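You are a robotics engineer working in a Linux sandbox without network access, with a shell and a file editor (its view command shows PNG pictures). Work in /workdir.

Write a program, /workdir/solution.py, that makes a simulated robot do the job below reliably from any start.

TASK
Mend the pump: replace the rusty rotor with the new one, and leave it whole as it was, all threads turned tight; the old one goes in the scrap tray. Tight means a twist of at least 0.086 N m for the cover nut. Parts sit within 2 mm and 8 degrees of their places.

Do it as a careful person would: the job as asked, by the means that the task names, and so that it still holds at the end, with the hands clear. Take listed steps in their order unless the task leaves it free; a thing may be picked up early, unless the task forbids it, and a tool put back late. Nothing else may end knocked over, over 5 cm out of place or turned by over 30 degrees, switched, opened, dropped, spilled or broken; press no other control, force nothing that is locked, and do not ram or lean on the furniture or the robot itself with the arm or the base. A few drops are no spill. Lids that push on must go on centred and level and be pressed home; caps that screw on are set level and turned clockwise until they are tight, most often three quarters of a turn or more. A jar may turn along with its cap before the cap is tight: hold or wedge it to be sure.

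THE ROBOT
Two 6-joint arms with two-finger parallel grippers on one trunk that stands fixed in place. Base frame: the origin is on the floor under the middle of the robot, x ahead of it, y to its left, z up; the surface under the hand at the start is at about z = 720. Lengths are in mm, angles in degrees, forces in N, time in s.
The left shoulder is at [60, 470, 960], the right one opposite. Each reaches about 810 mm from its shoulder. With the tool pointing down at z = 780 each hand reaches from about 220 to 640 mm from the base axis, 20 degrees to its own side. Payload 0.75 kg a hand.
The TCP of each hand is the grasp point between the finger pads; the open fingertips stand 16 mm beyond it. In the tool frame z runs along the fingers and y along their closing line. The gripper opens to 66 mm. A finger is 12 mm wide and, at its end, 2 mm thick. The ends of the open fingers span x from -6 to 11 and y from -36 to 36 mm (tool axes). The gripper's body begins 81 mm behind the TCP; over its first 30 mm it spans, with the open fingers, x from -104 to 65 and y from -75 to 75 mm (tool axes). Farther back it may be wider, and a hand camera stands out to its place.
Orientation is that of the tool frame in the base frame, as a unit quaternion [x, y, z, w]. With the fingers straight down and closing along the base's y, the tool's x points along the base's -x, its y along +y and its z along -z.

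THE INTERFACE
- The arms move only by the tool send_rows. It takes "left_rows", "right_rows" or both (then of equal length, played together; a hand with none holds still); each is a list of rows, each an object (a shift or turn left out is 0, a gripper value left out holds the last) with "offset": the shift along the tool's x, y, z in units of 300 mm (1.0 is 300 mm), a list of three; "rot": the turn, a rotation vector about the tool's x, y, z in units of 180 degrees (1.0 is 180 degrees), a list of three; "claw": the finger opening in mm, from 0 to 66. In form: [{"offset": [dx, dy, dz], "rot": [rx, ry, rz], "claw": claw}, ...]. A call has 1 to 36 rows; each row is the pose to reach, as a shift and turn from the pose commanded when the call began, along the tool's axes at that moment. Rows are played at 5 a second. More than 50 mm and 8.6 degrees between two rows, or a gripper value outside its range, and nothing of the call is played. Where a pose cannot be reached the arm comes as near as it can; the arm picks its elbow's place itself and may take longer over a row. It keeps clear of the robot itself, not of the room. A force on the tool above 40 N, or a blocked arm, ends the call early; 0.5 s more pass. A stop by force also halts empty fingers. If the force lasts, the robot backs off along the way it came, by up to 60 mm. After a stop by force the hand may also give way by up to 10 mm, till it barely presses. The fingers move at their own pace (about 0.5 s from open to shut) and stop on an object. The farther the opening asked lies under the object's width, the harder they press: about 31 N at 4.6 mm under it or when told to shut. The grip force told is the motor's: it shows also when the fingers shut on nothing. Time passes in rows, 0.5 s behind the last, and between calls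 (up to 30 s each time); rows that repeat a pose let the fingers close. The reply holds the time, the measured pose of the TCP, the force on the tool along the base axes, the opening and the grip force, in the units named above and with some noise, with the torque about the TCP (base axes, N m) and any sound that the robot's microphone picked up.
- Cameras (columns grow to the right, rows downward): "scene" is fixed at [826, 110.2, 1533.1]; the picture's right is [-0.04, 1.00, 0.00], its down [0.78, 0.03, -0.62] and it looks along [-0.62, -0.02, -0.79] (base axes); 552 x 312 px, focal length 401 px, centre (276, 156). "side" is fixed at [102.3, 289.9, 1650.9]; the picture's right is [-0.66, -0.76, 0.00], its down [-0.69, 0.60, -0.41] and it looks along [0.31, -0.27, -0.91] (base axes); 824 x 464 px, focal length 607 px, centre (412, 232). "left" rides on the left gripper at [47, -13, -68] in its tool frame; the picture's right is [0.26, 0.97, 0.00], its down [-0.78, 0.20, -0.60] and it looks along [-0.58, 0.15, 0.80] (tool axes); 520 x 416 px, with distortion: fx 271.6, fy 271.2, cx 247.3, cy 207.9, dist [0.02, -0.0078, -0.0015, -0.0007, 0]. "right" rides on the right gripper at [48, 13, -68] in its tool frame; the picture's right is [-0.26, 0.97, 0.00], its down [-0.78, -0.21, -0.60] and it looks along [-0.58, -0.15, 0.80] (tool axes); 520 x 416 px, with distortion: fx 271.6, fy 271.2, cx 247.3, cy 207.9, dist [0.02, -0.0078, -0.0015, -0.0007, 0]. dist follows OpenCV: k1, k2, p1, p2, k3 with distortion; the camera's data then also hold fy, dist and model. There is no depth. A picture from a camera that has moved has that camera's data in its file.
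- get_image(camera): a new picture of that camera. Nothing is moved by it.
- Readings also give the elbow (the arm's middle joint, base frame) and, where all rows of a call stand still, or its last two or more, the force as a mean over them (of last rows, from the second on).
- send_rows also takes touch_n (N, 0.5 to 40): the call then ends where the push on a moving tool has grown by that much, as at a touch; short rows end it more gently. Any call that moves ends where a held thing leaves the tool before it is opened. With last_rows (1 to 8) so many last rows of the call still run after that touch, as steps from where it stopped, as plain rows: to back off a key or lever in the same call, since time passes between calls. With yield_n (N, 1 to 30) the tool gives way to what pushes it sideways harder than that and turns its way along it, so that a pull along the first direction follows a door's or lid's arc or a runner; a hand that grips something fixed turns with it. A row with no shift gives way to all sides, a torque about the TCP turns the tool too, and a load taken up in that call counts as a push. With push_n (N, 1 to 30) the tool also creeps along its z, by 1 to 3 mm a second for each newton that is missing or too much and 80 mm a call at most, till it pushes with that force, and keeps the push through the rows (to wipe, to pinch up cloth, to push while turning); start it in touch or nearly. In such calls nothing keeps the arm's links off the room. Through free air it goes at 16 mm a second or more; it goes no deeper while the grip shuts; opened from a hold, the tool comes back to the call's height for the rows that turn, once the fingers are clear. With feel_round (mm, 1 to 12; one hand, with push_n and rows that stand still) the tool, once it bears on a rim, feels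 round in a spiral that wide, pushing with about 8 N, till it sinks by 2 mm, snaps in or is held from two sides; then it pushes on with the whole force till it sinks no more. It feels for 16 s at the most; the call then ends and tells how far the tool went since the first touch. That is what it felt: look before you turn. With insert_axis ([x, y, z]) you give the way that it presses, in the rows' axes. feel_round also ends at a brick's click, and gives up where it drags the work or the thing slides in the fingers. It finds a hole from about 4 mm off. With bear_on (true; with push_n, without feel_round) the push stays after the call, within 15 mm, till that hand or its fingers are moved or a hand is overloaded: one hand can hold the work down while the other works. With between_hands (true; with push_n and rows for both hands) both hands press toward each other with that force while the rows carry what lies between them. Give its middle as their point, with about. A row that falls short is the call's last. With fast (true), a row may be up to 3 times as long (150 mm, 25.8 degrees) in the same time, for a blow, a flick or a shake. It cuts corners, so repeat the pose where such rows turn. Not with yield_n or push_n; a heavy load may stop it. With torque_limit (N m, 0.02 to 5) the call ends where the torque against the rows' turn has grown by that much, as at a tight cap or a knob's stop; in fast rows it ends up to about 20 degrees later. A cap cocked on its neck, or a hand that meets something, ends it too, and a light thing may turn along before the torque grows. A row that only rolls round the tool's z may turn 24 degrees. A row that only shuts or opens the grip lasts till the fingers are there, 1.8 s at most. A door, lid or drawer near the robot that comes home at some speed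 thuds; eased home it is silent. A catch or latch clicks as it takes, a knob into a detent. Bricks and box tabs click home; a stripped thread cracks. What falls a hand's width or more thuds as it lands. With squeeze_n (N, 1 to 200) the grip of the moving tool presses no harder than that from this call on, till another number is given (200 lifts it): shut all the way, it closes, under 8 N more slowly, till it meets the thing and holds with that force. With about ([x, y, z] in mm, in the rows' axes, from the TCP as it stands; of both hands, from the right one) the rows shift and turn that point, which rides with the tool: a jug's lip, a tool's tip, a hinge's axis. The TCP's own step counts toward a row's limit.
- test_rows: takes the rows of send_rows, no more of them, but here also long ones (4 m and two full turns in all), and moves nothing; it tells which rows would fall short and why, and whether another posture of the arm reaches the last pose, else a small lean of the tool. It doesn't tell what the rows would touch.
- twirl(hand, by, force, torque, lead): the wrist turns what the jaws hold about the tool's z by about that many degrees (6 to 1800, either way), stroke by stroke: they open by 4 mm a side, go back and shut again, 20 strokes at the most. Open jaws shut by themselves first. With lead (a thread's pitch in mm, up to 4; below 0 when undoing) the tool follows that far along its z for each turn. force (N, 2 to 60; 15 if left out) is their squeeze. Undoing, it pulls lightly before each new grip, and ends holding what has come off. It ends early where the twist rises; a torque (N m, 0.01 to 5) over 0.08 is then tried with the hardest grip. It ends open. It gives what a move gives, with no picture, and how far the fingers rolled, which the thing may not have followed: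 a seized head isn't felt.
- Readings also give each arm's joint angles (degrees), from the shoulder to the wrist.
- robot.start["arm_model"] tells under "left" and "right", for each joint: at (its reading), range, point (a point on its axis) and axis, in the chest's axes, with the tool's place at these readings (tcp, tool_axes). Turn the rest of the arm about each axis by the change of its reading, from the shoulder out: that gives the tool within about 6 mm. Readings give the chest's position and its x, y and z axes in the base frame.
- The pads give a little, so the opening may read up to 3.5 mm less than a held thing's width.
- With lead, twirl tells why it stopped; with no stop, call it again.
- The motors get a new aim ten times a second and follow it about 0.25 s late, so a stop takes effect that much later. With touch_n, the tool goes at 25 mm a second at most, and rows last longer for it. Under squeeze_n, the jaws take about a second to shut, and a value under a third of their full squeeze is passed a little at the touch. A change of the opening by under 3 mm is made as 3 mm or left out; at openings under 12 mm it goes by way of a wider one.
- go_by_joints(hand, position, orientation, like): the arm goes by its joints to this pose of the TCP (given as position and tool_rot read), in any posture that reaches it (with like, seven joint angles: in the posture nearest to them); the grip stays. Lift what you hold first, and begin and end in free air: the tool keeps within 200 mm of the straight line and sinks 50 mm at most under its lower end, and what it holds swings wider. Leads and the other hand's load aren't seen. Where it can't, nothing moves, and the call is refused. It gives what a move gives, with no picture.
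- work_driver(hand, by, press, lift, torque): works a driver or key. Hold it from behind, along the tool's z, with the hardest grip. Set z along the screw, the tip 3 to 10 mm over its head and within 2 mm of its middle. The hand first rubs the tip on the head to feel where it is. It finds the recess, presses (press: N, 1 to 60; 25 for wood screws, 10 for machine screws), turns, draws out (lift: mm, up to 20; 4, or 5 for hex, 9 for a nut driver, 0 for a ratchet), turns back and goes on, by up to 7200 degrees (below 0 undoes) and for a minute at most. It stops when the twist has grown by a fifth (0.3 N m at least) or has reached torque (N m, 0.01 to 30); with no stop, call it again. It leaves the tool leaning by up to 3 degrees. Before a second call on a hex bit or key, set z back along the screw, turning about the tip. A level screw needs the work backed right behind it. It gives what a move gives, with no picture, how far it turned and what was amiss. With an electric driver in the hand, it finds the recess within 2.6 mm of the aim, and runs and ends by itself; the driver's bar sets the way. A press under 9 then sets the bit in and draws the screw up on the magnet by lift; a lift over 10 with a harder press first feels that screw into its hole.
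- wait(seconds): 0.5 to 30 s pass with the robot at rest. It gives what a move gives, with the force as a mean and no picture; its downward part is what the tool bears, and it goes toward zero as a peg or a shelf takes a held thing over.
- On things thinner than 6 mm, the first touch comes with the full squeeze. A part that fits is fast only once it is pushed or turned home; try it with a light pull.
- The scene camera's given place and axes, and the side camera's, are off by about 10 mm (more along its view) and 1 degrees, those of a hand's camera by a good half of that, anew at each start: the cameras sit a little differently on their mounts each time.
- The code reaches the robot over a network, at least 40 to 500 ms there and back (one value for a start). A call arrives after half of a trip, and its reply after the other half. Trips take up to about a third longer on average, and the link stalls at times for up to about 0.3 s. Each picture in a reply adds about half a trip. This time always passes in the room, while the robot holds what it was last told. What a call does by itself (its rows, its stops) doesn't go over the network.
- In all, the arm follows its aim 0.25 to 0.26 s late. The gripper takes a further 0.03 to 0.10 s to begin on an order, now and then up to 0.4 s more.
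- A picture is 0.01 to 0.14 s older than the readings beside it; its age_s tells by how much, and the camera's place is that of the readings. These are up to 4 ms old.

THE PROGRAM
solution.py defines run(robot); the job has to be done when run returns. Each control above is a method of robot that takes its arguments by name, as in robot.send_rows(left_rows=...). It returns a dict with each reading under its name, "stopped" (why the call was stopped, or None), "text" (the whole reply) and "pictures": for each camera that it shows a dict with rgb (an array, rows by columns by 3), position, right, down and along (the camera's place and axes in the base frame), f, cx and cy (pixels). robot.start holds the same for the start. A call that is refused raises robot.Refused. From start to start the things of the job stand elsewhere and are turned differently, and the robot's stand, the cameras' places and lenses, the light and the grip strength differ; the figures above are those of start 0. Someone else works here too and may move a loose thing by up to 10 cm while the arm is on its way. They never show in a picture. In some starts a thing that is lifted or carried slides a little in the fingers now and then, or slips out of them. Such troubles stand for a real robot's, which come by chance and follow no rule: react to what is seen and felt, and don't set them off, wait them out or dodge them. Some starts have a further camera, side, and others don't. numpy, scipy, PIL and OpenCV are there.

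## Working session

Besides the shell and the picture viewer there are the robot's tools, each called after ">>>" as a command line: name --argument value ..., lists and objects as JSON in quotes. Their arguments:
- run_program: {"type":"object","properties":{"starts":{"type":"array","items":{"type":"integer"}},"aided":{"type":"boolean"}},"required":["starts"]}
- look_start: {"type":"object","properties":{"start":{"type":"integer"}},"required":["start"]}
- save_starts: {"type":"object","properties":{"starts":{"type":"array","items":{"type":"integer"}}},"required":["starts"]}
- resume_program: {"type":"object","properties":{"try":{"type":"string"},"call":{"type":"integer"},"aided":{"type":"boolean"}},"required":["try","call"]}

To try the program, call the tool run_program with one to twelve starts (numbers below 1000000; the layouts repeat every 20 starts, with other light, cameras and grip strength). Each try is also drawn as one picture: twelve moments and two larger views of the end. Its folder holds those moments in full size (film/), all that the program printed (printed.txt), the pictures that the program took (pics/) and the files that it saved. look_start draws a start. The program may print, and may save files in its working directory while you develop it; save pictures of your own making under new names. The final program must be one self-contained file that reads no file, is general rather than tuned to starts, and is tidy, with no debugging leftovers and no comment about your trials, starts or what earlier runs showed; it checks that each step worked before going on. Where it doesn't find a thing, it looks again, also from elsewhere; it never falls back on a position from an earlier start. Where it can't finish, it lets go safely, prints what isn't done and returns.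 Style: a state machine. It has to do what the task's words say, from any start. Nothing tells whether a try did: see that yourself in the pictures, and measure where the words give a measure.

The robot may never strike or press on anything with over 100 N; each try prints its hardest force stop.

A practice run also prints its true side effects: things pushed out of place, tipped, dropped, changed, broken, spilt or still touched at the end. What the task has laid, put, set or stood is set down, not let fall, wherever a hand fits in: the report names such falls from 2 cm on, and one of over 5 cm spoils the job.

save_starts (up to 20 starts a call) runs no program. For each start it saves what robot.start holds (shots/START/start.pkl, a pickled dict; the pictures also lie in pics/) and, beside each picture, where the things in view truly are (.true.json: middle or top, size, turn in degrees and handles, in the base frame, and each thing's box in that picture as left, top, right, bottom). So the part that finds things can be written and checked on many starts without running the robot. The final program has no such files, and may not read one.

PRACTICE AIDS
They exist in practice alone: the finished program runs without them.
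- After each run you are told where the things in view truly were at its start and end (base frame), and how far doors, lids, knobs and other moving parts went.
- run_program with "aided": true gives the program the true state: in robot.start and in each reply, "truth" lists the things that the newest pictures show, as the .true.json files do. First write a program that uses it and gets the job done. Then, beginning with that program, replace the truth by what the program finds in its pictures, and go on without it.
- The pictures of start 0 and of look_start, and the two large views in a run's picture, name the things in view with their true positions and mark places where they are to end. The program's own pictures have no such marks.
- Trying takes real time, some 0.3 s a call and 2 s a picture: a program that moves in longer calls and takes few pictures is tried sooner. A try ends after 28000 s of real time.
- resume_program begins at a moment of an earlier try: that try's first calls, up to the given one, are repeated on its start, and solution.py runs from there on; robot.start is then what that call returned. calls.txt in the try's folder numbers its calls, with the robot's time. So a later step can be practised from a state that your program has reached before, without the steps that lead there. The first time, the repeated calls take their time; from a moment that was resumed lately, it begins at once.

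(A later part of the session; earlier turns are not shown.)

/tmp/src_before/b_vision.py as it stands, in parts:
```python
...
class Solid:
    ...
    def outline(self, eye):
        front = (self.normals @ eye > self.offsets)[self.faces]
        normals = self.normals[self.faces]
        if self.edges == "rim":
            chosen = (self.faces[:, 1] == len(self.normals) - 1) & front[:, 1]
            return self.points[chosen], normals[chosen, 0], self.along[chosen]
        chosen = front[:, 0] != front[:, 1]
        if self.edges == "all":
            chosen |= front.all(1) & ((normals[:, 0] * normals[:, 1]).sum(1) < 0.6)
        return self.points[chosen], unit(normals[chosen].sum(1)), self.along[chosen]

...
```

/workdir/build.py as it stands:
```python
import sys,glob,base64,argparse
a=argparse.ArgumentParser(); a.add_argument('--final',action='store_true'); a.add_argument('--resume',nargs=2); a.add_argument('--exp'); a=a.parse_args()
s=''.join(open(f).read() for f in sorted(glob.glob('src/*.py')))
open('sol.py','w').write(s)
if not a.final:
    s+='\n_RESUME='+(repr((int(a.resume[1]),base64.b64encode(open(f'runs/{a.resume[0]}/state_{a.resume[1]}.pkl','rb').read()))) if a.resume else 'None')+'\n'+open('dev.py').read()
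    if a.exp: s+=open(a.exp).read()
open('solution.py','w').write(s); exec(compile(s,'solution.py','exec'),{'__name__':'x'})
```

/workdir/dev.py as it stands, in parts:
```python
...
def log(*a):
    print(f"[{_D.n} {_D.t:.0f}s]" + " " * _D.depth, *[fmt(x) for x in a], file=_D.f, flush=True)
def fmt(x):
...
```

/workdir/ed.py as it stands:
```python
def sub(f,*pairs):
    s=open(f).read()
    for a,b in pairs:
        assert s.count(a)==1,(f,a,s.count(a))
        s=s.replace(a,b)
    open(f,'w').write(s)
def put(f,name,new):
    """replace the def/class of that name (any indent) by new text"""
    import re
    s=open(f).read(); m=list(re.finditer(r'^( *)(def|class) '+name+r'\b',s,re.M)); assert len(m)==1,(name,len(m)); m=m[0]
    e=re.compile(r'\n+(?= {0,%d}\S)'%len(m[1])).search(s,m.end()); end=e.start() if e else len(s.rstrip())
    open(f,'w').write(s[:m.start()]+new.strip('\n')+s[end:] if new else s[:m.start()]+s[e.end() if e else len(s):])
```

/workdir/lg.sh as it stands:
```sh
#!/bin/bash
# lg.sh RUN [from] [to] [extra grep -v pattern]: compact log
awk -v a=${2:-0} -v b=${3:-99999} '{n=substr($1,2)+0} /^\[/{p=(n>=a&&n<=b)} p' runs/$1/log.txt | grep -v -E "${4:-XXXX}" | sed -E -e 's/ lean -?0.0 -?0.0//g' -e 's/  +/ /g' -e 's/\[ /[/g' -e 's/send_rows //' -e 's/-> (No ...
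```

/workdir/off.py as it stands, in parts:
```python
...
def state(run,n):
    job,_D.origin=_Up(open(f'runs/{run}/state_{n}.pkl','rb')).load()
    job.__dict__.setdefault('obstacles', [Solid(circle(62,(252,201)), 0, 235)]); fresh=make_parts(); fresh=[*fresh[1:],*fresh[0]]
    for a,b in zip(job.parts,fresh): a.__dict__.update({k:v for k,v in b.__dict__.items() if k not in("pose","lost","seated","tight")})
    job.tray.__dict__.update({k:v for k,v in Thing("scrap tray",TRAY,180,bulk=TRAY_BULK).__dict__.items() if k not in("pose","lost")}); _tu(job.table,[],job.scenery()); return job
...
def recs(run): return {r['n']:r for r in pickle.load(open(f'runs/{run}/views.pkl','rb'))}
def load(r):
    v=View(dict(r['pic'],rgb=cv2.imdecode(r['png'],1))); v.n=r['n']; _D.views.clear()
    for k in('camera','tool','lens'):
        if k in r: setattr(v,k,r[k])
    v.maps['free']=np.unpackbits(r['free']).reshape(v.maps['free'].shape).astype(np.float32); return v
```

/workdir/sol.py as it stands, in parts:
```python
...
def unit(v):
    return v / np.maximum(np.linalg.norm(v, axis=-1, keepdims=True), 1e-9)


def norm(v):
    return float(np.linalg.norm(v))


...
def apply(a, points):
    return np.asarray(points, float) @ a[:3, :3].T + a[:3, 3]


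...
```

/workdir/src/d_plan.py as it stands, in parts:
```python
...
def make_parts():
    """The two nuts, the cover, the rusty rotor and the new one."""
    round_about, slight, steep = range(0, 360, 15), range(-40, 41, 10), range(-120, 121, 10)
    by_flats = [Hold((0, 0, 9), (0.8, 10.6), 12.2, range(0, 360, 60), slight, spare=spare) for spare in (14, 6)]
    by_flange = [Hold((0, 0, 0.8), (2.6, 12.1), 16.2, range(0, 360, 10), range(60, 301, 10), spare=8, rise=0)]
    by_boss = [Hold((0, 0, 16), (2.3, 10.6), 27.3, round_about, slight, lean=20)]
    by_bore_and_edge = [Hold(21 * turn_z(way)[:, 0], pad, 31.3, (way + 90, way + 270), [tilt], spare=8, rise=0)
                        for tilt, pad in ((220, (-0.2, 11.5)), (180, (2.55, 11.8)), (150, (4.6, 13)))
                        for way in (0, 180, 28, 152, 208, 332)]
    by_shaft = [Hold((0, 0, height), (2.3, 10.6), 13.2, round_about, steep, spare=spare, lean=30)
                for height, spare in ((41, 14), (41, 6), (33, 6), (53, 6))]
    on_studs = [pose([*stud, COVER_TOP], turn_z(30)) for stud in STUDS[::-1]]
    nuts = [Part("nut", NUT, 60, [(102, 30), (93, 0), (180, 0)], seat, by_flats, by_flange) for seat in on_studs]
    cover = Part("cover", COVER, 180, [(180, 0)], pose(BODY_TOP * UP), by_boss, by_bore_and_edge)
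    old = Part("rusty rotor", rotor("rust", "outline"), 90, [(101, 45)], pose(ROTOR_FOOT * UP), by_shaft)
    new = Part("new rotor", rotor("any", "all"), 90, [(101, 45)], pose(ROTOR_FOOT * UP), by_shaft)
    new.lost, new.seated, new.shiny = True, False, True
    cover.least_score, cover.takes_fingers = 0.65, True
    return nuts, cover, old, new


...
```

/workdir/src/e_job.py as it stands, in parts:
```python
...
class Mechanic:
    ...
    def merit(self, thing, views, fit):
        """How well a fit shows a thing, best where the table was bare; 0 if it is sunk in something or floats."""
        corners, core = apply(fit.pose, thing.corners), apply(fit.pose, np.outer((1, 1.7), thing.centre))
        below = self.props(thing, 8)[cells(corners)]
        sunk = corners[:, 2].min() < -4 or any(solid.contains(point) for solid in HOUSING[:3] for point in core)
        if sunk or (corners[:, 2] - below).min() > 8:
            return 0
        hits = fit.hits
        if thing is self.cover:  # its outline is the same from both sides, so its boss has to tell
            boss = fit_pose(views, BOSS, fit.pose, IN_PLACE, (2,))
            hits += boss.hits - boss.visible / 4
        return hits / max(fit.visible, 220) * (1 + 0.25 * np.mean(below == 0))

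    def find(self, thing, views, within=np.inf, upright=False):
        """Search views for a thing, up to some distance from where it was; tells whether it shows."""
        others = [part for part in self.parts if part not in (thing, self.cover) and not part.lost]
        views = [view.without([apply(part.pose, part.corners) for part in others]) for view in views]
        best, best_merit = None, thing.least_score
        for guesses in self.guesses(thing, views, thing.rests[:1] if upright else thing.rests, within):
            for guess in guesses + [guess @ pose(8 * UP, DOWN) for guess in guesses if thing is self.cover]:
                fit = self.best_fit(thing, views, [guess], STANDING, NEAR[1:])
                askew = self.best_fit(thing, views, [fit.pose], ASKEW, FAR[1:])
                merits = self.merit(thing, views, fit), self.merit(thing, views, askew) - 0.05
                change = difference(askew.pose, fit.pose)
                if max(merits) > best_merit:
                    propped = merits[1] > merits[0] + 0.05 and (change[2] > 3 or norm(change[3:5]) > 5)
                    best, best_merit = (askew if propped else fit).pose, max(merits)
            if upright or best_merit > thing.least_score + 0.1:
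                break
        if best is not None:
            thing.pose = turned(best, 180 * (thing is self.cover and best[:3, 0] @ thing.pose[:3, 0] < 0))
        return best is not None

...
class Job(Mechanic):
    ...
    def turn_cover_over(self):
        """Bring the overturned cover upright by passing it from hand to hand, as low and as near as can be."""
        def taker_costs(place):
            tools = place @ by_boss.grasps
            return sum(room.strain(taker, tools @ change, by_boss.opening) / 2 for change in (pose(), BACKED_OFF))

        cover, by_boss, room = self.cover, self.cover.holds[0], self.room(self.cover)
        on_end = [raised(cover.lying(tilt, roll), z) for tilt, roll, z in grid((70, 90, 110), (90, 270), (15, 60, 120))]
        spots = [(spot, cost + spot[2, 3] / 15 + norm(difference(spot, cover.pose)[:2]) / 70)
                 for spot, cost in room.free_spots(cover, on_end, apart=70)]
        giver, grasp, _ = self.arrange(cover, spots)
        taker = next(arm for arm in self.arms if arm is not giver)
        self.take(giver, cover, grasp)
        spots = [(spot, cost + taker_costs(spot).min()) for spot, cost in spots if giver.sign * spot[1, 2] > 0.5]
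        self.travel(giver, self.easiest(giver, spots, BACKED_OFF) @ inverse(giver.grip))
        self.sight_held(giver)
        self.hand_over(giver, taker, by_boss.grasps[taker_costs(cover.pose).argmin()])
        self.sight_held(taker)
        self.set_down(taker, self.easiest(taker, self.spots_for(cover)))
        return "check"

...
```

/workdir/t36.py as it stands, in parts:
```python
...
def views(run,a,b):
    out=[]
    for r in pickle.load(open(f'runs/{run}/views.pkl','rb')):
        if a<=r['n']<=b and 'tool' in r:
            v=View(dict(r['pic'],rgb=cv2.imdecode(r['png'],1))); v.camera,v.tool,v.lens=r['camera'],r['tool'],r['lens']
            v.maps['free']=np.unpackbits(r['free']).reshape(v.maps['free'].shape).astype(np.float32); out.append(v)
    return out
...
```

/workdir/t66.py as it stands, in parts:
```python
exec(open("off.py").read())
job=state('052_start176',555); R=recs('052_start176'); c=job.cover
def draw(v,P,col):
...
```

View /workdir/v/m.png

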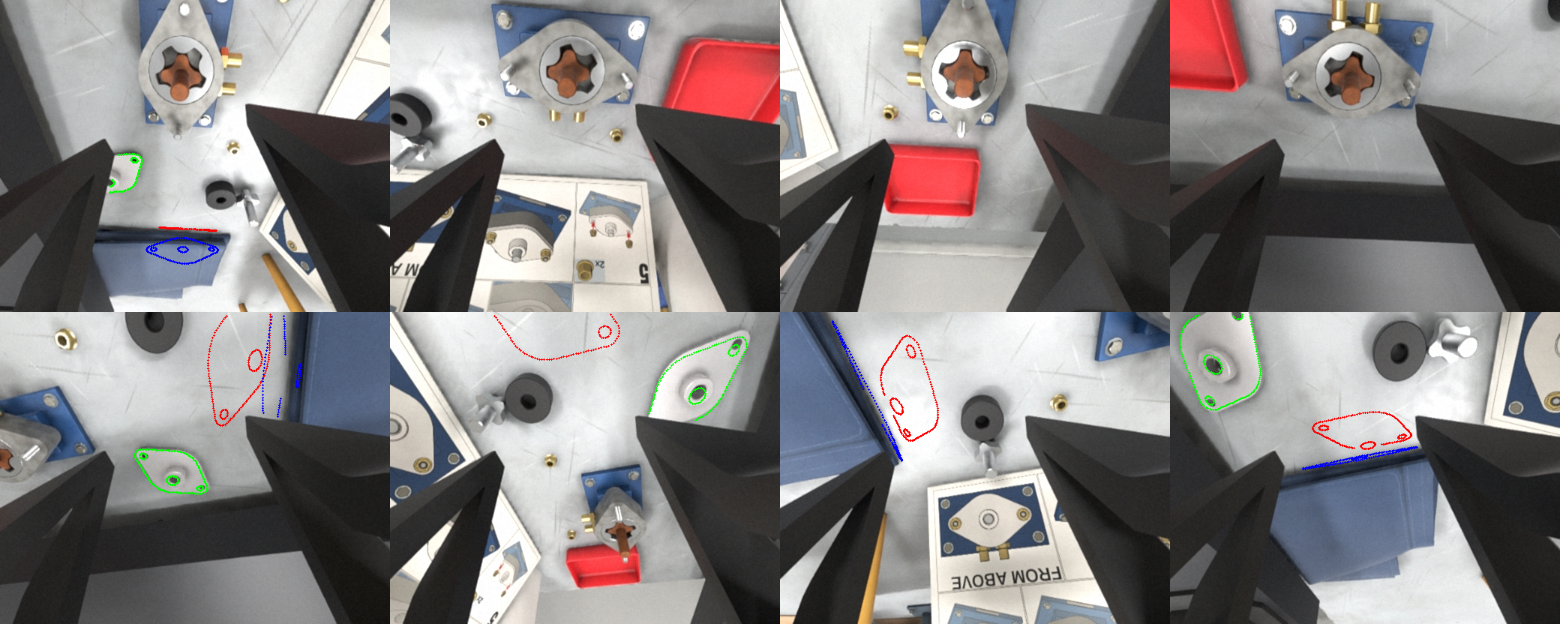

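```bash
cd /workdir; sed -n 260,430p src/b_vision.py; cat t39.py; sed -n 1,30p t37.py
```

```text
    shares = [(view.shows(view.project(places)).mean(), view) for view in views]
    shares.sort(key=lambda pair: -pair[0] / norm(pair[1].camera[:3, 3] - places.mean(0)))
    return [view for share, view in shares[:4] if share > 0.3]


def likeliest(scored, count):
    return [place for _, place in sorted(scored, key=lambda pair: -pair[0])[:count]]


def shaken_home(views, solids, places, freedom, count):
    """The likeliest of some rough poses, each improved by ever smaller random shifts and turns."""
    chance, corners = np.random.default_rng(0), np.vstack([solid.corners for solid in solids])
    found = []
    for place in places:
        showing = best_views(views, apply(place, corners))
        for blur in (2.5, 2.5, 1.8, 1.8, 1.2, 1.2) if all(freedom) else (1.2, 1.2):
            changes = chance.normal(size=(400, 6)) * np.linspace(0, blur - 0.3, 400)[:, None] * freedom
            turns = Rotation.from_rotvec(changes[:, 3:], degrees=True).as_matrix()
            changes[:, :3] += (np.eye(3) - turns) @ place[:3, :3] @ corners.mean(0)
            scores = likeness(showing, solids, place, changes[:, :3], turns, blur)
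            place = nudged(place, changes[scores.argmax()])
        found.append((scores.max(), place))
    return likeliest(found, count)


def likely_poses(views, solids, rests, places, count, blur=1.2):
    """The poses in which a thing looks likeliest, of the given rests shifted to the given places."""
    tiles = np.unique(places[:, :2] // 60, axis=0, return_inverse=True)[1].ravel()
    found = []
    for tile in np.unique(tiles):
        near = places[tiles == tile]
        middle = near.mean(0)
        showing = best_views(views, near)
        for rest in rests if showing else ():
            scores = likeness(showing, solids, pose(middle) @ rest, near - middle, blur=blur)
            found.append((scores.max(), pose(near[scores.argmax()]) @ rest))
    return likeliest(found, count)


# ---------------------------------------------------------------- shapes of the things

STUD_Y = 48.1
STUD_TOP = 74.0
BODY_TOP = 54.0
COVER_TOP = 62.0
ROTOR_FOOT = 30.0
ECCENTRICITY = 3.2
TRAY_FLOOR = 4.0
FINGER_END = 15.6


def rotor_outline():
    """The four lobes: a trochoid, shrunk by the radius of the ring's teeth and some play."""
    angles = np.arange(64) * np.pi / 32
    tooth, normal = (26.2 * np.exp(1j * angles) + k * ECCENTRICITY * np.exp(5j * angles) for k in (1, 5))
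    points = tooth - 11.5 * normal / np.abs(normal)
    return np.c_[points.real, points.imag]


def ring_outline():
    """The hollow of the ring: a circle with five round teeth, one of them on +y."""
    angles = np.radians(wrap(np.arange(180) * 2.0 - 90, 72))
    tooth = 26.2 * np.cos(angles) - np.sqrt(np.maximum(10.7 ** 2 - (26.2 * np.sin(angles)) ** 2, 0))
    return circle(1, corners=180) * np.where(np.abs(angles) < 0.42, np.minimum(tooth, 22), 22)[:, None]


def rounded(half_x, half_y, radius=11):
    arcs = circle(radius, corners=16)
    return np.array([corner + arcs[(4 * k + 8 + step) % 16] for k, corner in
                     enumerate(rectangle(half_x - radius, half_y - radius)) for step in range(5)])


def contour(outline, height, step=1.5):
    return Solid(outline, height, height + 0.05, "any", "rim", step)


STUDS = [(0, -STUD_Y), (0, STUD_Y)]
LOZENGE = hull(np.vstack([circle(36.9, corners=72)] + [circle(10.9, stud) for stud in STUDS]))
LOBES = rotor_outline()
HOUSING = [Solid(rectangle(41.75, 71.7), 0, 9.4, "blue", step=3), Solid(rectangle(36, 24, (26, 0)), 10, 36),
           Solid(LOZENGE, 30, BODY_TOP - 4.5), contour(LOZENGE, BODY_TOP, 2),
           *(Solid(circle(4, stud), BODY_TOP, STUD_TOP) for stud in STUDS)]
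RING = [contour(ring_outline(), 0)]
STUD_HOLES = [circle(4.5, stud) for stud in STUDS]
COVER = [Solid(LOZENGE, 0, 8, "any", "rim"), Solid(circle(13.8), 8, 24), contour(circle(7.8), 24),
         *(contour(hole, 8) for hole in STUD_HOLES),
         *(contour(outline, 0, 2).at(pose(rotation=DOWN)) for outline in (LOZENGE, circle(7.8), *STUD_HOLES))]
BOSS = [*(solid.at(pose(), True) for solid in COVER[:2]), COVER[2], contour(circle(13.8), 24)]
NUT = [Solid(circle(8.5), 0, 1.5, "brass", step=1), Solid(circle(7.5, corners=6), 2.2, 10.4, "brass", step=1),
       Solid(circle(7.5, corners=6), 2.2, 10.4, "any", "all", 1), contour(circle(4.2), 11, 1)]
TRAY = [Solid(rounded(67, 57.5), 1.5, 28.5, "red", step=4, upper=rounded(70.3, 60.1))]
TRAY_BULK = [Solid(rectangle(70, 60), 0, TRAY_FLOOR),
             *(Solid(rectangle(3, 60, (x, 0)), 0, 30) for x in (-67, 67)),
             *(Solid(rectangle(70, 3, (0, y)), 0, 30) for y in (-57, 57))]
KITCHEN_ROLL = [Solid(circle(56, corners=48), 0, 230, "any", step=6)]


def rotor(colour, edges):
    cores = [hull(LOBES[np.abs(LOBES[:, k]) < 4.5]) for k in (0, 1)] + [circle(15, corners=4)]
    return [Solid(circle(6.5), 0, 10, colour), Solid(LOBES, 10, 24, colour, edges, 1.5),
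            Solid(circle(6.5), 24, 61.6, colour, edges, 1.5), *(Solid(core, 10, 24) for core in cores)]


def fingers(opening, length=22.0, colour=None):
    """The tapered ends of the two fingers, in the tool frame."""
    def section(side, back):
        x0, x1 = -2.1 - 0.348 * back, 7.81 + 0.198 * back
        y0, y1 = opening / 2 - 0.05 + 0.092 * back, opening / 2 + 1.67 + 0.432 * back
        return rectangle((x1 - x0) / 2, (y1 - y0) / 2, ((x0 + x1) / 2, side * (y0 + y1) / 2))

    solids = [Solid(section(side, length), FINGER_END - length, FINGER_END, colour, step=0.8,
                    upper=section(side, 0)) for side in (-1, 1)]
    for solid in solids:
        real = solid.points[:, 2] > FINGER_END - length + 0.1
        solid.points, solid.along, solid.faces = solid.points[real], solid.along[real], solid.faces[real]
    return solids


def finger_bulk(opening):
    """The corners of four convex pieces that hold all of the fingers, in the tool frame."""
    sections = ((45, (-18, 16.7), (4, 21)), (55, (-30, 21.5), (8, 38)), (72, (-36, 21), (6, 60)))
    root = np.array([(x, opening / 2 + y, FINGER_END - back) for back, xs, ys in sections for x in xs for y in ys])
    return [finger.corners for finger in fingers(opening, 55)] + [root, root * [1, -1, 1]]


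def pump_likeness(view, places):
    """How much of the pump's blue plate the view shows at each pose."""
    floor = grid(np.arange(-57, 58, 7.6), np.arange(-87, 88, 7.9), [9])
    blue = view.share("blue", 0.15, 0.45)
    eye = apply(inverse(places[len(places) // 2]), view.camera[:3, 3])
    plate = (np.abs(floor[:, 0]) < 42) & (np.abs(floor[:, 1]) < 72) & ~HOUSING[2].hides(floor, eye)
    return view.sample(blue, view.project(apply_each(places, floor))) @ np.where(plate, 1.0, -1.0) / max(plate.sum(), 1)


def shifted_poses(places, rotation=np.eye(3)):
    result = np.tile(pose(rotation=rotation), (len(places), 1, 1))
    result[:, :3, 3] = places
    return result


def find_pump(views, table_height):
    """The pump's rough pose in the frame of the views' cameras: a rusty spot over a blue plate."""
    places = grid(np.arange(180, 680, 3), np.arange(-450, 450, 3), [table_height])
    rust = 0
    for view in views:
        brown = view.share("red", 0.25, 0.5) * view.share("brass", 0.05, 0.15)
        spot = cv2.GaussianBlur(brown, (0, 0), 2) - cv2.GaussianBlur(brown, (0, 0), 8)
        rust = np.maximum(rust, view.sample(spot, view.project(places + 87 * UP)))
    best, best_score = None, 0.15
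    for _ in range(8):
        centre = places[rust.argmax()]
        rust[np.linalg.norm(places - centre, axis=1) < 25] = 0
        near = centre + grid(np.arange(-40, 41, 5), np.arange(-40, 41, 5), [0])
        for yaw in range(-90, 90, 5):
            scores = np.array([pump_likeness(view, shifted_poses(near, turn_z(yaw))) for view in views])
            weights = np.maximum(scores.max(1), 0) ** 2
            if weights.sum() > best_score:
                place = np.average(near[scores.argmax(1)], 0, weights)
                best, best_score = pose(place, turn_z(yaw)), weights.sum()
    if best is None:
        raise Trouble("the pump isn't to be seen")
    return best


exec(open('t37.py').read().split("if __name__=='__main__':\n  for i,d")[0])
import os
D=drops(); sel=[int(a) for a in sys.argv[1:]] or range(len(D))
_g=Mechanic.guesses
def g(s,*a):
    for k,x in enumerate(_g(s,*a)): _D.stage=k; yield x
Mechanic.guesses=g
for i in sel:
    d=D[i]; job=state(d['run'],d['close'][-1]); th=job.things[d['k']]; th.pose=d['last']; th.handled=True; th.lost=True
    out=f"{i} {th.name} true {d['c']} {d['truth']['tilt']}"
    for ns,w in ((d['first'],np.inf),(d['close'],25)):
        V=views(d['run'],ns[0],ns[-1]); t=time.time(); ok=job.find(th,V,w if not th.lost else np.inf); th.lost=not ok
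        out+=f" | {'ok' if ok else 'NO'} st{_D.stage} {time.time()-t:.0f}s"
        if ok: f=job.best_fit(th,V,[th.pose],STANDING); e=norm(th.middle()-d['c']); out+=f" err {e:.0f} {th.middle().round() if e>4 else ''} tilt {tilt_of(th.pose):.0f} {f.hits}/{f.visible}"
    print(' '.join(out.split()),flush=True)
exec(open('t36.py').read().split("if __name__")[0])
import glob
from mont import mont
def drops():
    out=[]
    for f in sorted(glob.glob('runs/024*/drops.pkl')):
        for d in pickle.load(open(f,'rb')): d['run']=f.split('/')[1]; d['c']=np.array(d['truth']['centre'])-d['origin'] if d['truth'] else None; out.append(d)
    return out
if __name__=='__main__':
  for i,d in enumerate(drops()):
    t=d['truth']
    print(i,d['run'][-2:],d['name'],'from',d['last'][:3,3].round(),'true',d['c'],t and t['tilt'],'found',d['found'] and (d['pose'][:3,3].round(),round(tilt_of(d['pose']))))
```

```bash
cd /workdir && python - <<'E'
from ed import *
sub('src/b_vision.py',
('''            chosen = (self.faces[:, 1] == len(self.normals) - 1) & front[:, 1]
''','''            facing = self.normals[-1] @ unit(eye - self.corners[-1]) > 0.25  # seen edge-on, it matches any line
            chosen = (self.faces[:, 1] == len(self.normals) - 1) & facing
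'''))
sub('src/e_job.py',
('(change[2] > 3 or norm(change[3:5]) > 5)','(not -4 < change[2] < 3 or norm(change[3:5]) > 5)'))
E
python build.py && python lint.py; cat par.sh; cat > t67.py <<'E'
exec(open("off.py").read())
import time
def test(run,st,first,close,last=None):
    job=state(run,st); R=recs(run); c=job.cover; c.lost=True
    V=[load(R[n]) for n in first]; t=time.time(); ok=job.find(c,V); print(run,first,ok,fmt(c.pose),round(time.time()-t),flush=True)
    if ok and close:
        V=[load(R[n]) for n in close]; ok=job.find(c,V,25); print('   close',ok,fmt(c.pose),flush=True)
test('052_start176',555,(560,562,564,566),(568,570,572,574))
test('052_start174',328,(333,335,337,339),(341,343,345,347))
R=recs('052_start175'); ns=[n for n in sorted(R) if 327<n<=421]; print(ns)
for k in range(0,len(ns)-3,8): test('052_start175',327,ns[k:k+4],None)
E
python t67.py
```

```text
unknown attrs ['start', 'send_rows', 'Refused', 'go_by_joints', 'get_image']
unused defs []
unused attrs []
long []
#!/bin/bash
# par.sh script args... : split args over two processes
export OMP_NUM_THREADS=1 OPENBLAS_NUM_THREADS=1; s=$1; shift; a=(); b=(); k=0
for x in "$@"; do if ((k++%2)); then b+=($x); else a+=($x); fi; done
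python $s ${a[@]} > /tmp/a.txt 2>&1 & python $s ${b[@]} > /tmp/b.txt 2>&1; wait; cat /tmp/a.txt /tmp/b.txt
052_start176 (560, 562, 564, 566) False <-38.9 -203.6 -0.1 yaw -45 lean -0.0 -0.0> 57
052_start174 (333, 335, 337, 339) True <-87.8 -130.5 -0.0 yaw -5 lean 0.0 -0.0> 35
   close True <-88.3 -131.4 -0.5 yaw -4 lean 0.3 1.1>
[334, 336, 338, 340, 345, 347, 349, 351, 353, 355, 357, 359, 361, 363, 365, 367, 369, 371, 373, 375, 377, 379, 381, 383, 388, 390, 392, 394, 399, 401, 403, 405, 407, 409, 411, 413, 415, 417, 419, 421]
052_start175 [334, 336, 338, 340] True <-0.1 -0.0 46.1 yaw -180 lean 0.9 -0.4> 88
052_start175 [353, 355, 357, 359] True <0.4 0.3 45.0 yaw -180 lean -0.6 -0.2> 103
052_start175 [369, 371, 373, 375] False <-119.2 -7.8 97.3 yaw -0 lean -0.1 -70.3 v> 81
052_start175 [388, 390, 392, 394] True <0.3 1.2 43.4 yaw -179 lean 1.4 0.7> 79
052_start175 [407, 409, 411, 413] False <-119.2 -7.8 97.3 yaw -0 lean -0.1 -70.3 v> 97
```

```bash
cd /workdir && python - <<'E'
from ed import *
sub('src/e_job.py',
('''        corners, core = apply(fit.pose, thing.corners), apply(fit.pose, np.outer((1, 1.7), thing.centre))
''','''        corners = apply(fit.pose, thing.corners)
        core = apply(fit.pose, np.outer((0, 1, 1.7) if thing is self.cover else (1, 1.7), thing.centre))
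'''))
E
python build.py && python lint.py
sed -i '/^test(.052_start17[46]/d' t67.py; (OMP_NUM_THREADS=1 timeout 560 python t67.py > /tmp/t67.txt 2>&1 &) ; python t37.py 2>&1 | awk '{print $1,$3,$4}' | tr '\n' ';'; sleep 480; cat /tmp/t67.txt
```

```text
unknown attrs ['start', 'send_rows', 'Refused', 'go_by_joints', 'get_image']
unused defs []
unused attrs []
long []
0 nut from;1 nut from;2 cover from;3 nut from;4 rusty rotor;5 new rotor;6 nut from;7 nut from;8 cover from;9 rusty rotor;10 nut from;11 nut from;12 cover from;13 nut from;14 nut from;15 cover from;16 rusty rotor;17 nut from;18 nut from;19 cover from;20 nut from;21 nut from;22 cover from;23 rusty rotor;24 nut from;25 nut from;26 cover from;27 rusty rotor;28 nut from;29 nut from;30 cover from;31 rusty rotor;32 nut from;33 new rotor;34 nut from;35 nut from;36 cover from;37 rusty rotor;38 nut from;39 nut from;40 cover from;41 new rotor;42 rusty rotor;43 nut from;44 nut from;45 cover from;46 rusty rotor;47 new rotor;48 nut from;49 nut from;50 cover from;[334, 336, 338, 340, 345, 347, 349, 351, 353, 355, 357, 359, 361, 363, 365, 367, 369, 371, 373, 375, 377, 379, 381, 383, 388, 390, 392, 394, 399, 401, 403, 405, 407, 409, 411, 413, 415, 417, 419, 421]
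052_start175 [334, 336, 338, 340] False <-119.2 -7.8 97.3 yaw -0 lean -0.1 -70.3 v> 68
052_start175 [353, 355, 357, 359] False <-119.2 -7.8 97.3 yaw -0 lean -0.1 -70.3 v> 53
052_start175 [369, 371, 373, 375] False <-119.2 -7.8 97.3 yaw -0 lean -0.1 -70.3 v> 42
052_start175 [388, 390, 392, 394] True <-83.1 -284.9 16.1 yaw -105 lean -0.0 -0.0> 45
052_start175 [407, 409, 411, 413] False <-119.2 -7.8 97.3 yaw -0 lean -0.1 -70.3 v> 58
```

```bash
cd /workdir && timeout 575 ./par.sh t39.py 2 8 15 19 22 26 30 40 45 50 | cut -c1-200
```

```text
2 cover true [-126. 5. 12.] 180 | ok st0 22s err 0 tilt 180 484/540 | ok st0 13s err 0 tilt 180 616/663
15 cover true [-116. -36. 12.] 180 | ok st0 22s err 0 tilt 180 423/478 | ok st0 12s err 0 tilt 180 596/650
22 cover true [-87. 2. 12.] 0 | ok st0 23s err 0 tilt 0 607/643 | ok st0 14s err 0 tilt 0 756/801
Traceback (most recent call last):
  File "/workdir/t39.py", line 12, in <module>
    V=views(d['run'],ns[0],ns[-1]); t=time.time(); ok=job.find(th,V,w if not th.lost else np.inf); th.lost=not ok
  File "<string>", line 5, in views
FileNotFoundError: [Errno 2] No such file or directory: 'runs/024_start69/views.pkl'
8 cover true [ -77. -118. 12.] 180 | ok st0 22s err 1 tilt 180 253/295 | ok st0 14s err 0 tilt 180 584/661
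19 cover true [ 0. 1. 113.] 1 | ok st0 21s err 182 [-121. -90. 12.] tilt 180 189/274 | ok st0 12s err 182 [-121. -90. 12.] tilt 180 368/476
26 cover true [ -64. -133. 12.] 180 | ok st0 22s err 1 tilt 180 301/337 | ok st0 14s err 1 tilt 180 531/631
40 cover true [-59. -93. 20.] 13 | ok st0 20s err 1 tilt 13 351/370 | ok st0 13s err 1 tilt 13 648/689
50 cover true [ 0. -1. 110.] 1 | ok st0 18s err 229 [-184. -97. 12.] tilt 180 156/229 | NO st1 14s
```

```bash
cd /workdir && W=185 ./lg.sh 052_start177 468 478 'sight cover|merit|props|sight_loose' | sed -E 's/\[\[.*\]\]//' | tail -34; grep -E "^\[[0-9]+ .* grip Job .*cover|w (2[6-9]|3[0-3])\.[0-9]+ [23][0-9]\." runs/052_start177/log.txt | awk '{n=substr($1,2)+0} n>374' | grep -B1 "grip Job" | sed -E 's/ +/ /g; s/F \[.*\] w/w/' | cut -c1-140 | grep -v '^--'
```

```text
[468 1015s] === STATE turn_cover_over
[468 1015s] route Room [right left] cover [[<-113.3 3.0 70.5 yaw 90 lean 70.0 0.0> 10.35] [<-104.3 183.0 70.5 yaw 90 lean 70.0 0.0> 13.91] [<-113.3 -177.0 70.5 yaw 90 lean 70.0 0.0> 9.0
[468 1015s] arrange cover [[<-113.3 3.0 70.5 yaw 90 lean 70.0 0.0> 10.35] [<-104.3 183.0 70.5 yaw 90 lean 70.0 0.0> 13.91] [<-113.3 -177.0 70.5 yaw 90 lean 70.0 0.0> 9.07] [<102.7 -69.0
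[469 1046s] . right [321.2, -178.6, 890.4] F [1.1, 2.1, -0.9] T [0.02, 0.02, -0.02] w 65.50 0.20
[469 1046s] roll right -125.68 at <-48.3 -197.9 169.4 yaw 60 lean -0.4 -0.4 v> press -1.22
[470 1050s] . right [320.2, -212.7, 791.5] F [-4.7, -1.9, 1.2] T [0.03, -0.17, 0.01] w 65.50 0.10
[470 1050s] move right <-52.5 -234.2 70.8 yaw -9 lean 39.4 -5.5 v> 20 None at <-51.3 -233.9 69.1 yaw -8 lean 39.3 -5.4 v> press -0.31
[471 1051s] . right [318.7, -213.0, 786.1] F [-1.4, -0.2, 1.4] T [-0.06, 0.01, 0.03] w 39.60 0.20
[471 1051s] move right <-52.5 -234.2 65.4 yaw -9 lean 39.4 -5.5 v> 20 39.30 at <-52.8 -234.2 63.7 yaw -9 lean 39.5 -5.4 v> press -0.25
[471 1051s] travel right <-52.5 -234.2 65.4 yaw -9 lean 39.4 -5.5 v> 39.30 -> None
[472 1051s] fit [view472] 0 0.00 [0. 0. 0. 0. 0. 0.]
[472 1051s] posefit [view472] 131 0.84 <-63.0 -254.3 24.0 yaw 53 v> cover [-0.27 -0.37 -0.05 0. -0.01 -0.2 ]
[472 1051s] sight cover [view472] [4 4 0.10 0.10 0.10 8] [12 8 5 3 2 2] guesses=[<-62.8 -253.9 24.0 yaw 53 v> <-62.8 -253.9 24.0 yaw 68 v> <-62.8 -253.9 24.0 yaw 38 v> <-62.8 -253.9 24.
[473 1054s] . right [319.4, -213.1, 767.2] F [-3.5, -1.6, 1.9] T [-0.07, 0.11, 0.07] w 39.60 0.00
[473 1054s] move right <-52.7 -234.6 45.3 yaw -9 lean 39.4 -5.6 v> 3 at <-52.3 -234.3 44.8 yaw -9 lean 39.5 -5.3 v> press -0.21
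[474 1054s] fit [view474] 0 0.00 [0. 0. 0. 0. 0. 0.]
[474 1054s] posefit [view474] 123 0.88 <-62.8 -254.5 23.9 yaw 53 v> cover [0.27 -0.19 -0.04 0.02 -0.02 -0.05]
[474 1054s] sight cover [view474] [4 4 0.10 0.10 0.10 8] [6 4 2 2] guesses=[<-63.0 -254.3 24.0 yaw 53 v> <-63.0 -254.3 24.0 yaw 68 v> <-63.0 -254.3 24.0 yaw 38 v> <-63.0 -254.3 24.0 yaw
[475 1057s] . right [319.0, -214.1, 754.5] F [-3.8, -1.6, 2.5] T [-0.05, 0.07, 0.06] w 39.80 0.40
[475 1057s] move right <-52.4 -234.8 32.9 yaw -9 lean 39.4 -5.7 v> 3 at <-52.8 -235.3 32.2 yaw -9 lean 39.4 -5.3 v> press -0.11
[476 1057s] TRUTH pump cover [-63. -254. 12.] y143.0 t180
[476 1057s] fit [view476] 0 0.00 [0. 0. 0. 0. 0. 0.]
[476 1057s] posefit [view476] 123 0.92 <-62.8 -254.6 23.9 yaw 53 lean -0.1 -0.0 v> cover [-0.07 -0.14 -0.03 0.01 -0.01 0.17]
[476 1057s] sight cover [view476] [4 4 0.10 0.10 0.10 8] -> True
[476 1057s] reach_for right cover <-21.9 3.5 -8.9 yaw 62 lean 17.6 34.6> -> None
[476 1057s] settle right <-52.5 -234.9 32.9 yaw -9 lean 39.4 -5.6 v> 0.80 1.40 at <-52.8 -235.3 32.2 yaw -9 lean 39.4 -5.3 v> press -0.11
[477 1059s] . right [319.7, -213.3, 755.1] F [-1.2, -1.2, 7.0] T [-0.24, 0.1, 0.05] w 29.90 32.70
[477 1059s] grip right cover <-21.9 3.5 -8.9 yaw 62 lean 17.6 34.6> -> None
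[478 1062s] . right [320.1, -213.1, 769.1] F [-2.8, -1.5, -0.5] T [0.04, -0.08, -0.05] w 19.60 0.10
[478 1062s] SAYS stopped in row 6 (right hand): the held thing left the tool; the commanded pose is now the measured one
[478 1062s] move right <-52.1 -234.5 52.8 yaw -9 lean 39.5 -5.8 v> 3 TROUBLE the cover slipped out of the fingers
[478 1062s] take right cover <-21.9 3.5 -8.9 yaw 62 lean 17.6 34.6> TROUBLE the cover slipped out of the fingers
[478 1062s] turn_cover_over TROUBLE the cover slipped out of the fingers
[478 1062s] === STATE recover
[384 821s] . send_rows left [332.1, 204.4, 766.2] w 30.10 33.10
[384 821s] grip Job left cover <-21.9 3.5 -8.9 yaw 62 lean 17.6 34.6> -> None
[402 862s] . send_rows right [283.2, 154.5, 802.8] w 26.60 33.10
[402 862s] grip Job right cover <-2.2 -8.3 24.7 yaw -105 lean -9.6 -38.4 v> -> None
[442 942s] . send_rows right [348.1, -196.2, 745.4] w 26.60 33.30
[442 942s] grip Job right cover <-2.2 -8.3 24.7 yaw -105 lean -9.6 -38.4 v> -> None
[477 1059s] . send_rows right [319.7, -213.3, 755.1] w 29.90 32.70
[477 1059s] grip Job right cover <-21.9 3.5 -8.9 yaw 62 lean 17.6 34.6> -> None
[508 1166s] . send_rows right [318.5, -230.7, 754.9] w 29.90 32.40
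[508 1166s] grip Job right cover <-21.9 3.5 -8.9 yaw 62 lean 17.6 34.6> -> None
[537 1268s] . send_rows right [318.5, -233.3, 755.1] w 29.50 33.00
[537 1268s] grip Job right cover <-21.9 3.5 -8.9 yaw 62 lean 17.6 34.6> -> None
[570 1375s] . send_rows right [315.7, -237.8, 755.4] w 29.50 33.00
[570 1375s] grip Job right cover <-21.9 3.5 -8.9 yaw 62 lean 17.6 34.6> -> None
[600 1476s] . send_rows right [313.6, -242.9, 754.7] w 29.90 32.90
[600 1476s] grip Job right cover <-21.9 3.5 -8.9 yaw 62 lean 17.6 34.6> -> None
[630 1577s] . send_rows right [312.7, -249.0, 754.9] w 29.90 33.00
[630 1577s] grip Job right cover <-21.9 3.5 -8.9 yaw 62 lean 17.6 34.6> -> None
[663 1683s] . send_rows right [311.3, -256.3, 755.3] w 29.50 32.90
[663 1683s] grip Job right cover <-21.9 3.5 -8.9 yaw 62 lean 17.6 34.6> -> None
[693 1784s] . send_rows right [310.4, -259.2, 755.0] w 29.50 33.20
[693 1784s] grip Job right cover <-21.9 3.5 -8.9 yaw 62 lean 17.6 34.6> -> None
[723 1884s] . send_rows right [310.5, -263.5, 754.5] w 29.90 32.60
[723 1884s] grip Job right cover <-21.9 3.5 -8.9 yaw 62 lean 17.6 34.6> -> None
```

```bash
cd /workdir && python - <<'E'
import pickle
print([r['n'] for r in pickle.load(open('runs/052_start177/views.pkl','rb')) if 468<r['n']<540])
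E
df -h /workdir | tail -1
```

```text
[472, 474, 476, 484, 486, 488, 490, 492, 494, 496, 498, 502, 504, 506, 514, 516, 518, 520, 522, 524, 526, 528, 532, 534, 536]
/dev/vda        252G   14G   69G  17% /
```

```bash
cd /workdir && cat > t68.py <<'E'
import re,glob
for f in sorted(glob.glob('runs/04[9]*/log.txt')+glob.glob('runs/05[0-9]*/log.txt')):
    L=open(f).read().split('\n'); w=None; st=None; at=None
    for i,l in enumerate(L):
        m=re.search(r'STATE (\w+)',l)
        if m: st=m[1]; first=True
        m=re.search(r' w ([\d.]+) ([\d.]+)',l)
        if m: w=m[1]; F=re.search(r'F \[(.*?)\]',l)[1]
        m=re.search(r'settle \w+ <(\S+) (\S+) (\S+) .* at <(\S+) (\S+) (\S+) ',l)
        if m: at=[round(float(m[k+3])-float(m[k]),1) for k in (1,2,3)]
        m=re.search(r'grip Job (\w+) cover (<.*?>) -> None',l)
        if m and st=='turn_cover_over' and first:
            first=False; out='?'
            for l2 in L[i+1:]:
                if 'TROUBLE' in l2: out=re.sub(r' +',' ',l2)[:16]+'..'+l2.split('TROUBLE')[1]; break
                if 'hand_over' in l2: out='OK'; break
            print(f.split('/')[1][-12:],l[:5],m[1],m[2],'w',w,at,F,out)
E
python t68.py
```

```text
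049_start164 [332  right <21.0 -2.5 -11.8 yaw 90 lean -0.0 -0.0> w 32.20 [0.4, 0.3, -1.1] 0.0, 0.5, 1.0 OK
050_start168 [346  right <21.0 7.2 -8.9 yaw -90 lean -0.0 -40.0> w 29.90 [0.2, -0.5, 0.2] -5.5, -5.5, 6.8 [349 649s] move .. the cover slipped out of the fingers
050_start168 [376  right <-21.0 7.2 -8.9 yaw -90 lean -0.0 -40.0> w 29.80 [-0.2, -0.2, 0.2] -0.3, -2.5, 9.4 OK
050_start169 [353  right <21.0 2.5 -11.8 yaw -90 lean 0.0 0.0> w 32.30 [-0.1, -0.8, -0.8] 2.5, 0.7, -2.2 OK
050_start169 [549  right <21.0 -7.2 -8.9 yaw 90 lean 0.0 40.0> w 29.40 [-0.4, 0.3, -0.9] 3.3, 2.6, 0.0 OK
050_start170 [452  right <-21.0 7.2 -8.9 yaw -90 lean -0.0 -40.0> w 29.70 [-0.1, 0.4, 0.9] -3.0, -3.6, 10.1 OK
050_start171 [363  right <21.0 -2.5 -11.8 yaw 90 lean -0.0 -0.0> w 32.30 [0.3, 0.4, 0.0] 0.1, -1.2, 5.2 [378 674s] hand_.. the left camera doesn't show the cover
050_start171 [431  right <21.0 7.2 -8.9 yaw -90 lean -0.0 -40.0> w 29.60 [-0.2, -0.2, 0.4] 0.5, -1.1, 4.9 [459 800s] grip .. the fingers missed the cover
050_start171 [516  left <21.0 7.2 -8.9 yaw -90 lean -0.0 -40.0> w 29.60 [-0.3, -0.3, -1.3] 0.2, -1.9, -0.2 OK
050_start171 [622  right <21.0 -7.2 -8.9 yaw 90 lean 0.0 40.0> w 29.60 [0.8, 0.0, 0.1] -2.6, -2.7, 4.3 OK
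050_start171 [724  right <-21.0 7.2 -8.9 yaw -90 lean -0.0 -40.0> w 29.60 [0.4, 0.2, 0.6] -0.8, -1.6, 5.4 OK
050_start172 [418  right <21.0 -7.2 -8.9 yaw 90 lean 0.0 40.0> w 30.00 [0.3, -0.2, -0.4] 0.3, 0.3, 3.8 OK
050_start172 [605  right <-21.0 7.2 -8.9 yaw -90 lean -0.0 -40.0> w 30.00 [0.3, 0.6, 1.2] -3.1, -5.1, 6.3 [606 1374s] move.. the cover slipped out of the fingers
050_start172 [654  right <-21.0 -7.2 -8.9 yaw 90 lean 0.0 40.0> w 29.50 [0.0, 0.4, -0.1] 0.6, 1.0, 1.4 OK
050_start173 [378  right <-21.0 7.2 -8.9 yaw -90 lean -0.0 -40.0> w 30.00 [0.3, 0.8, -0.3] 0.3, -1.0, 3.5 OK
050_start173 [490  left <21.0 7.2 -8.9 yaw -90 lean -0.0 -40.0> w 30.00 [0.1, 0.1, 0.1] 3.4, -3.8, 4.9 OK
050_start173 [613  right <21.0 7.2 -8.9 yaw -90 lean -0.0 -40.0> w 29.60 [0.3, -0.2, -0.2] 0.0, -1.8, 3.2 OK
051_start169 [685  left <21.9 3.5 -8.9 yaw 118 lean -17.6 34.6> w 29.40 [0.5, 0.1, -0.6] 0.6, -1.2, 0.1 [690 1291s] move.. the cover slipped out of the fingers
052_start176 [396  right <21.0 2.5 -11.8 yaw -90 lean 0.0 0.0> w 32.40 [0.4, -0.5, -0.5] -1.5, -3.0, 6.2 OK
052_start176 [505  left <21.0 7.2 -8.9 yaw -90 lean -0.0 -40.0> w 30.20 [0.3, -0.3, -0.6] 4.7, -4.3, 4.0 OK
052_start177 [384  left <-21.9 3.5 -8.9 yaw 62 lean 17.6 34.6> w 30.10 [0.0, -0.6, -0.8] -2.3, 0.7, 8.0 OK
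052_start177 [477  right <-21.9 3.5 -8.9 yaw 62 lean 17.6 34.6> w 29.90 [-0.3, -0.4, -0.7] -1.2, -1.2, 7.0 [478 1062s] move.. the cover slipped out of the fingers
052_start177 [508  right <-21.9 3.5 -8.9 yaw 62 lean 17.6 34.6> w 29.90 [0.4, 0.4, -0.6] 1.2, 0.2, 7.5 [509 1169s] move.. the cover slipped out of the fingers
052_start177 [537  right <-21.9 3.5 -8.9 yaw 62 lean 17.6 34.6> w 29.50 [-0.3, -0.5, -0.5] -3.1, -1.1, 7.7 [538 1270s] move.. the cover slipped out of the fingers
052_start177 [570  right <-21.9 3.5 -8.9 yaw 62 lean 17.6 34.6> w 29.50 [0.8, -0.1, -0.5] 4.7, 1.9, 7.6 [571 1378s] move.. the cover slipped out of the fingers
052_start177 [600  right <-21.9 3.5 -8.9 yaw 62 lean 17.6 34.6> w 29.90 [0.3, 0.1, -0.2] -2.1, -1.5, 8.6 [601 1479s] move.. the cover slipped out of the fingers
052_start177 [630  right <-21.9 3.5 -8.9 yaw 62 lean 17.6 34.6> w 29.90 [0.6, 0.0, 0.0] -3.3, -2.6, 6.9 [631 1580s] move.. the cover slipped out of the fingers
052_start177 [663  right <-21.9 3.5 -8.9 yaw 62 lean 17.6 34.6> w 29.50 [0.3, 0.2, -0.6] 4.2, 2.0, 0.6 [664 1685s] move.. the cover slipped out of the fingers
052_start177 [693  right <-21.9 3.5 -8.9 yaw 62 lean 17.6 34.6> w 29.50 [0.1, 0.4, -0.1] -5.0, -2.7, 6.4 [694 1786s] move.. the cover slipped out of the fingers
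052_start177 [723  right <-21.9 3.5 -8.9 yaw 62 lean 17.6 34.6> w 29.90 [-0.4, 0.1, -0.4] -1.7, -1.2, 9.5 [724 1886s] move.. the cover slipped out of the fingers
052_start178 [368  right <-21.0 7.2 -8.9 yaw -90 lean -0.0 -40.0> w 29.90 [0.2, 0.4, -0.5] -0.7, -2.0, 8.9 OK
052_start178 [460  right <-21.0 -7.2 -8.9 yaw 90 lean 0.0 40.0> w 29.60 [0.3, -0.4, 0.0] -2.0, -3.4, 3.3 [463 894s] move .. the right hand was stopped on its way
052_start178 [595  right <21.0 -7.2 -8.9 yaw 90 lean 0.0 40.0> w 29.90 [-0.6, 0.0, 0.5] -2.2, -4.8, 9.6 OK
052_start179 [408  left <21.0 7.2 -8.9 yaw -90 lean -0.0 -40.0> w 29.40 [-0.2, -0.2, 1.1] -1.2, 1.1, 4.3 OK
052_start179 [506  right <21.0 7.2 -8.9 yaw -90 lean -0.0 -40.0> w 29.80 [0.4, 0.6, -0.2] 2.2, 3.5, 1.8 OK
052_start179 [631  left <15.1 16.3 -8.9 yaw -62 lean 17.6 -34.6> w 29.40 [0.8, 0.1, 0.0] 3.4, -1.9, 0.2 [639 1508s] move.. the right hand was stopped on its way
052_start179 [698  left <21.0 -7.2 -8.9 yaw 90 lean 0.0 40.0> w 29.80 [0.2, 0.3, -0.9] 1.1, 0.0, 4.0 OK
```

```bash
cd /workdir && python - <<'E'
from ed import *
sub('src/d_plan.py',
('''                        for tilt, pad in ((220, (-0.2, 11.5)), (180, (2.55, 11.8)), (150, (4.6, 13)))
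                        for way in (0, 180, 28, 152, 208, 332)]
''','''                        for ways in ((0, 180), (28, 152, 208, 332))
                        for tilt, pad in ((220, (-0.2, 11.5)), (180, (2.55, 11.8)), (150, (4.6, 13))) for way in ways]
'''))
sub('src/e_job.py',
('''        taker = next(arm for arm in self.arms if arm is not giver)
''','''        cover.rim_holds.sort(key=lambda hold: hold is cover.hold)  # should this hold fail, another comes next
        taker = next(arm for arm in self.arms if arm is not giver)
'''))
E
python build.py && python lint.py; mkdir -p bak/v12 && cp src/*.py bak/v12/
```

```text
unknown attrs ['start', 'send_rows', 'Refused', 'go_by_joints', 'get_image']
unused defs []
unused attrs []
long []
```

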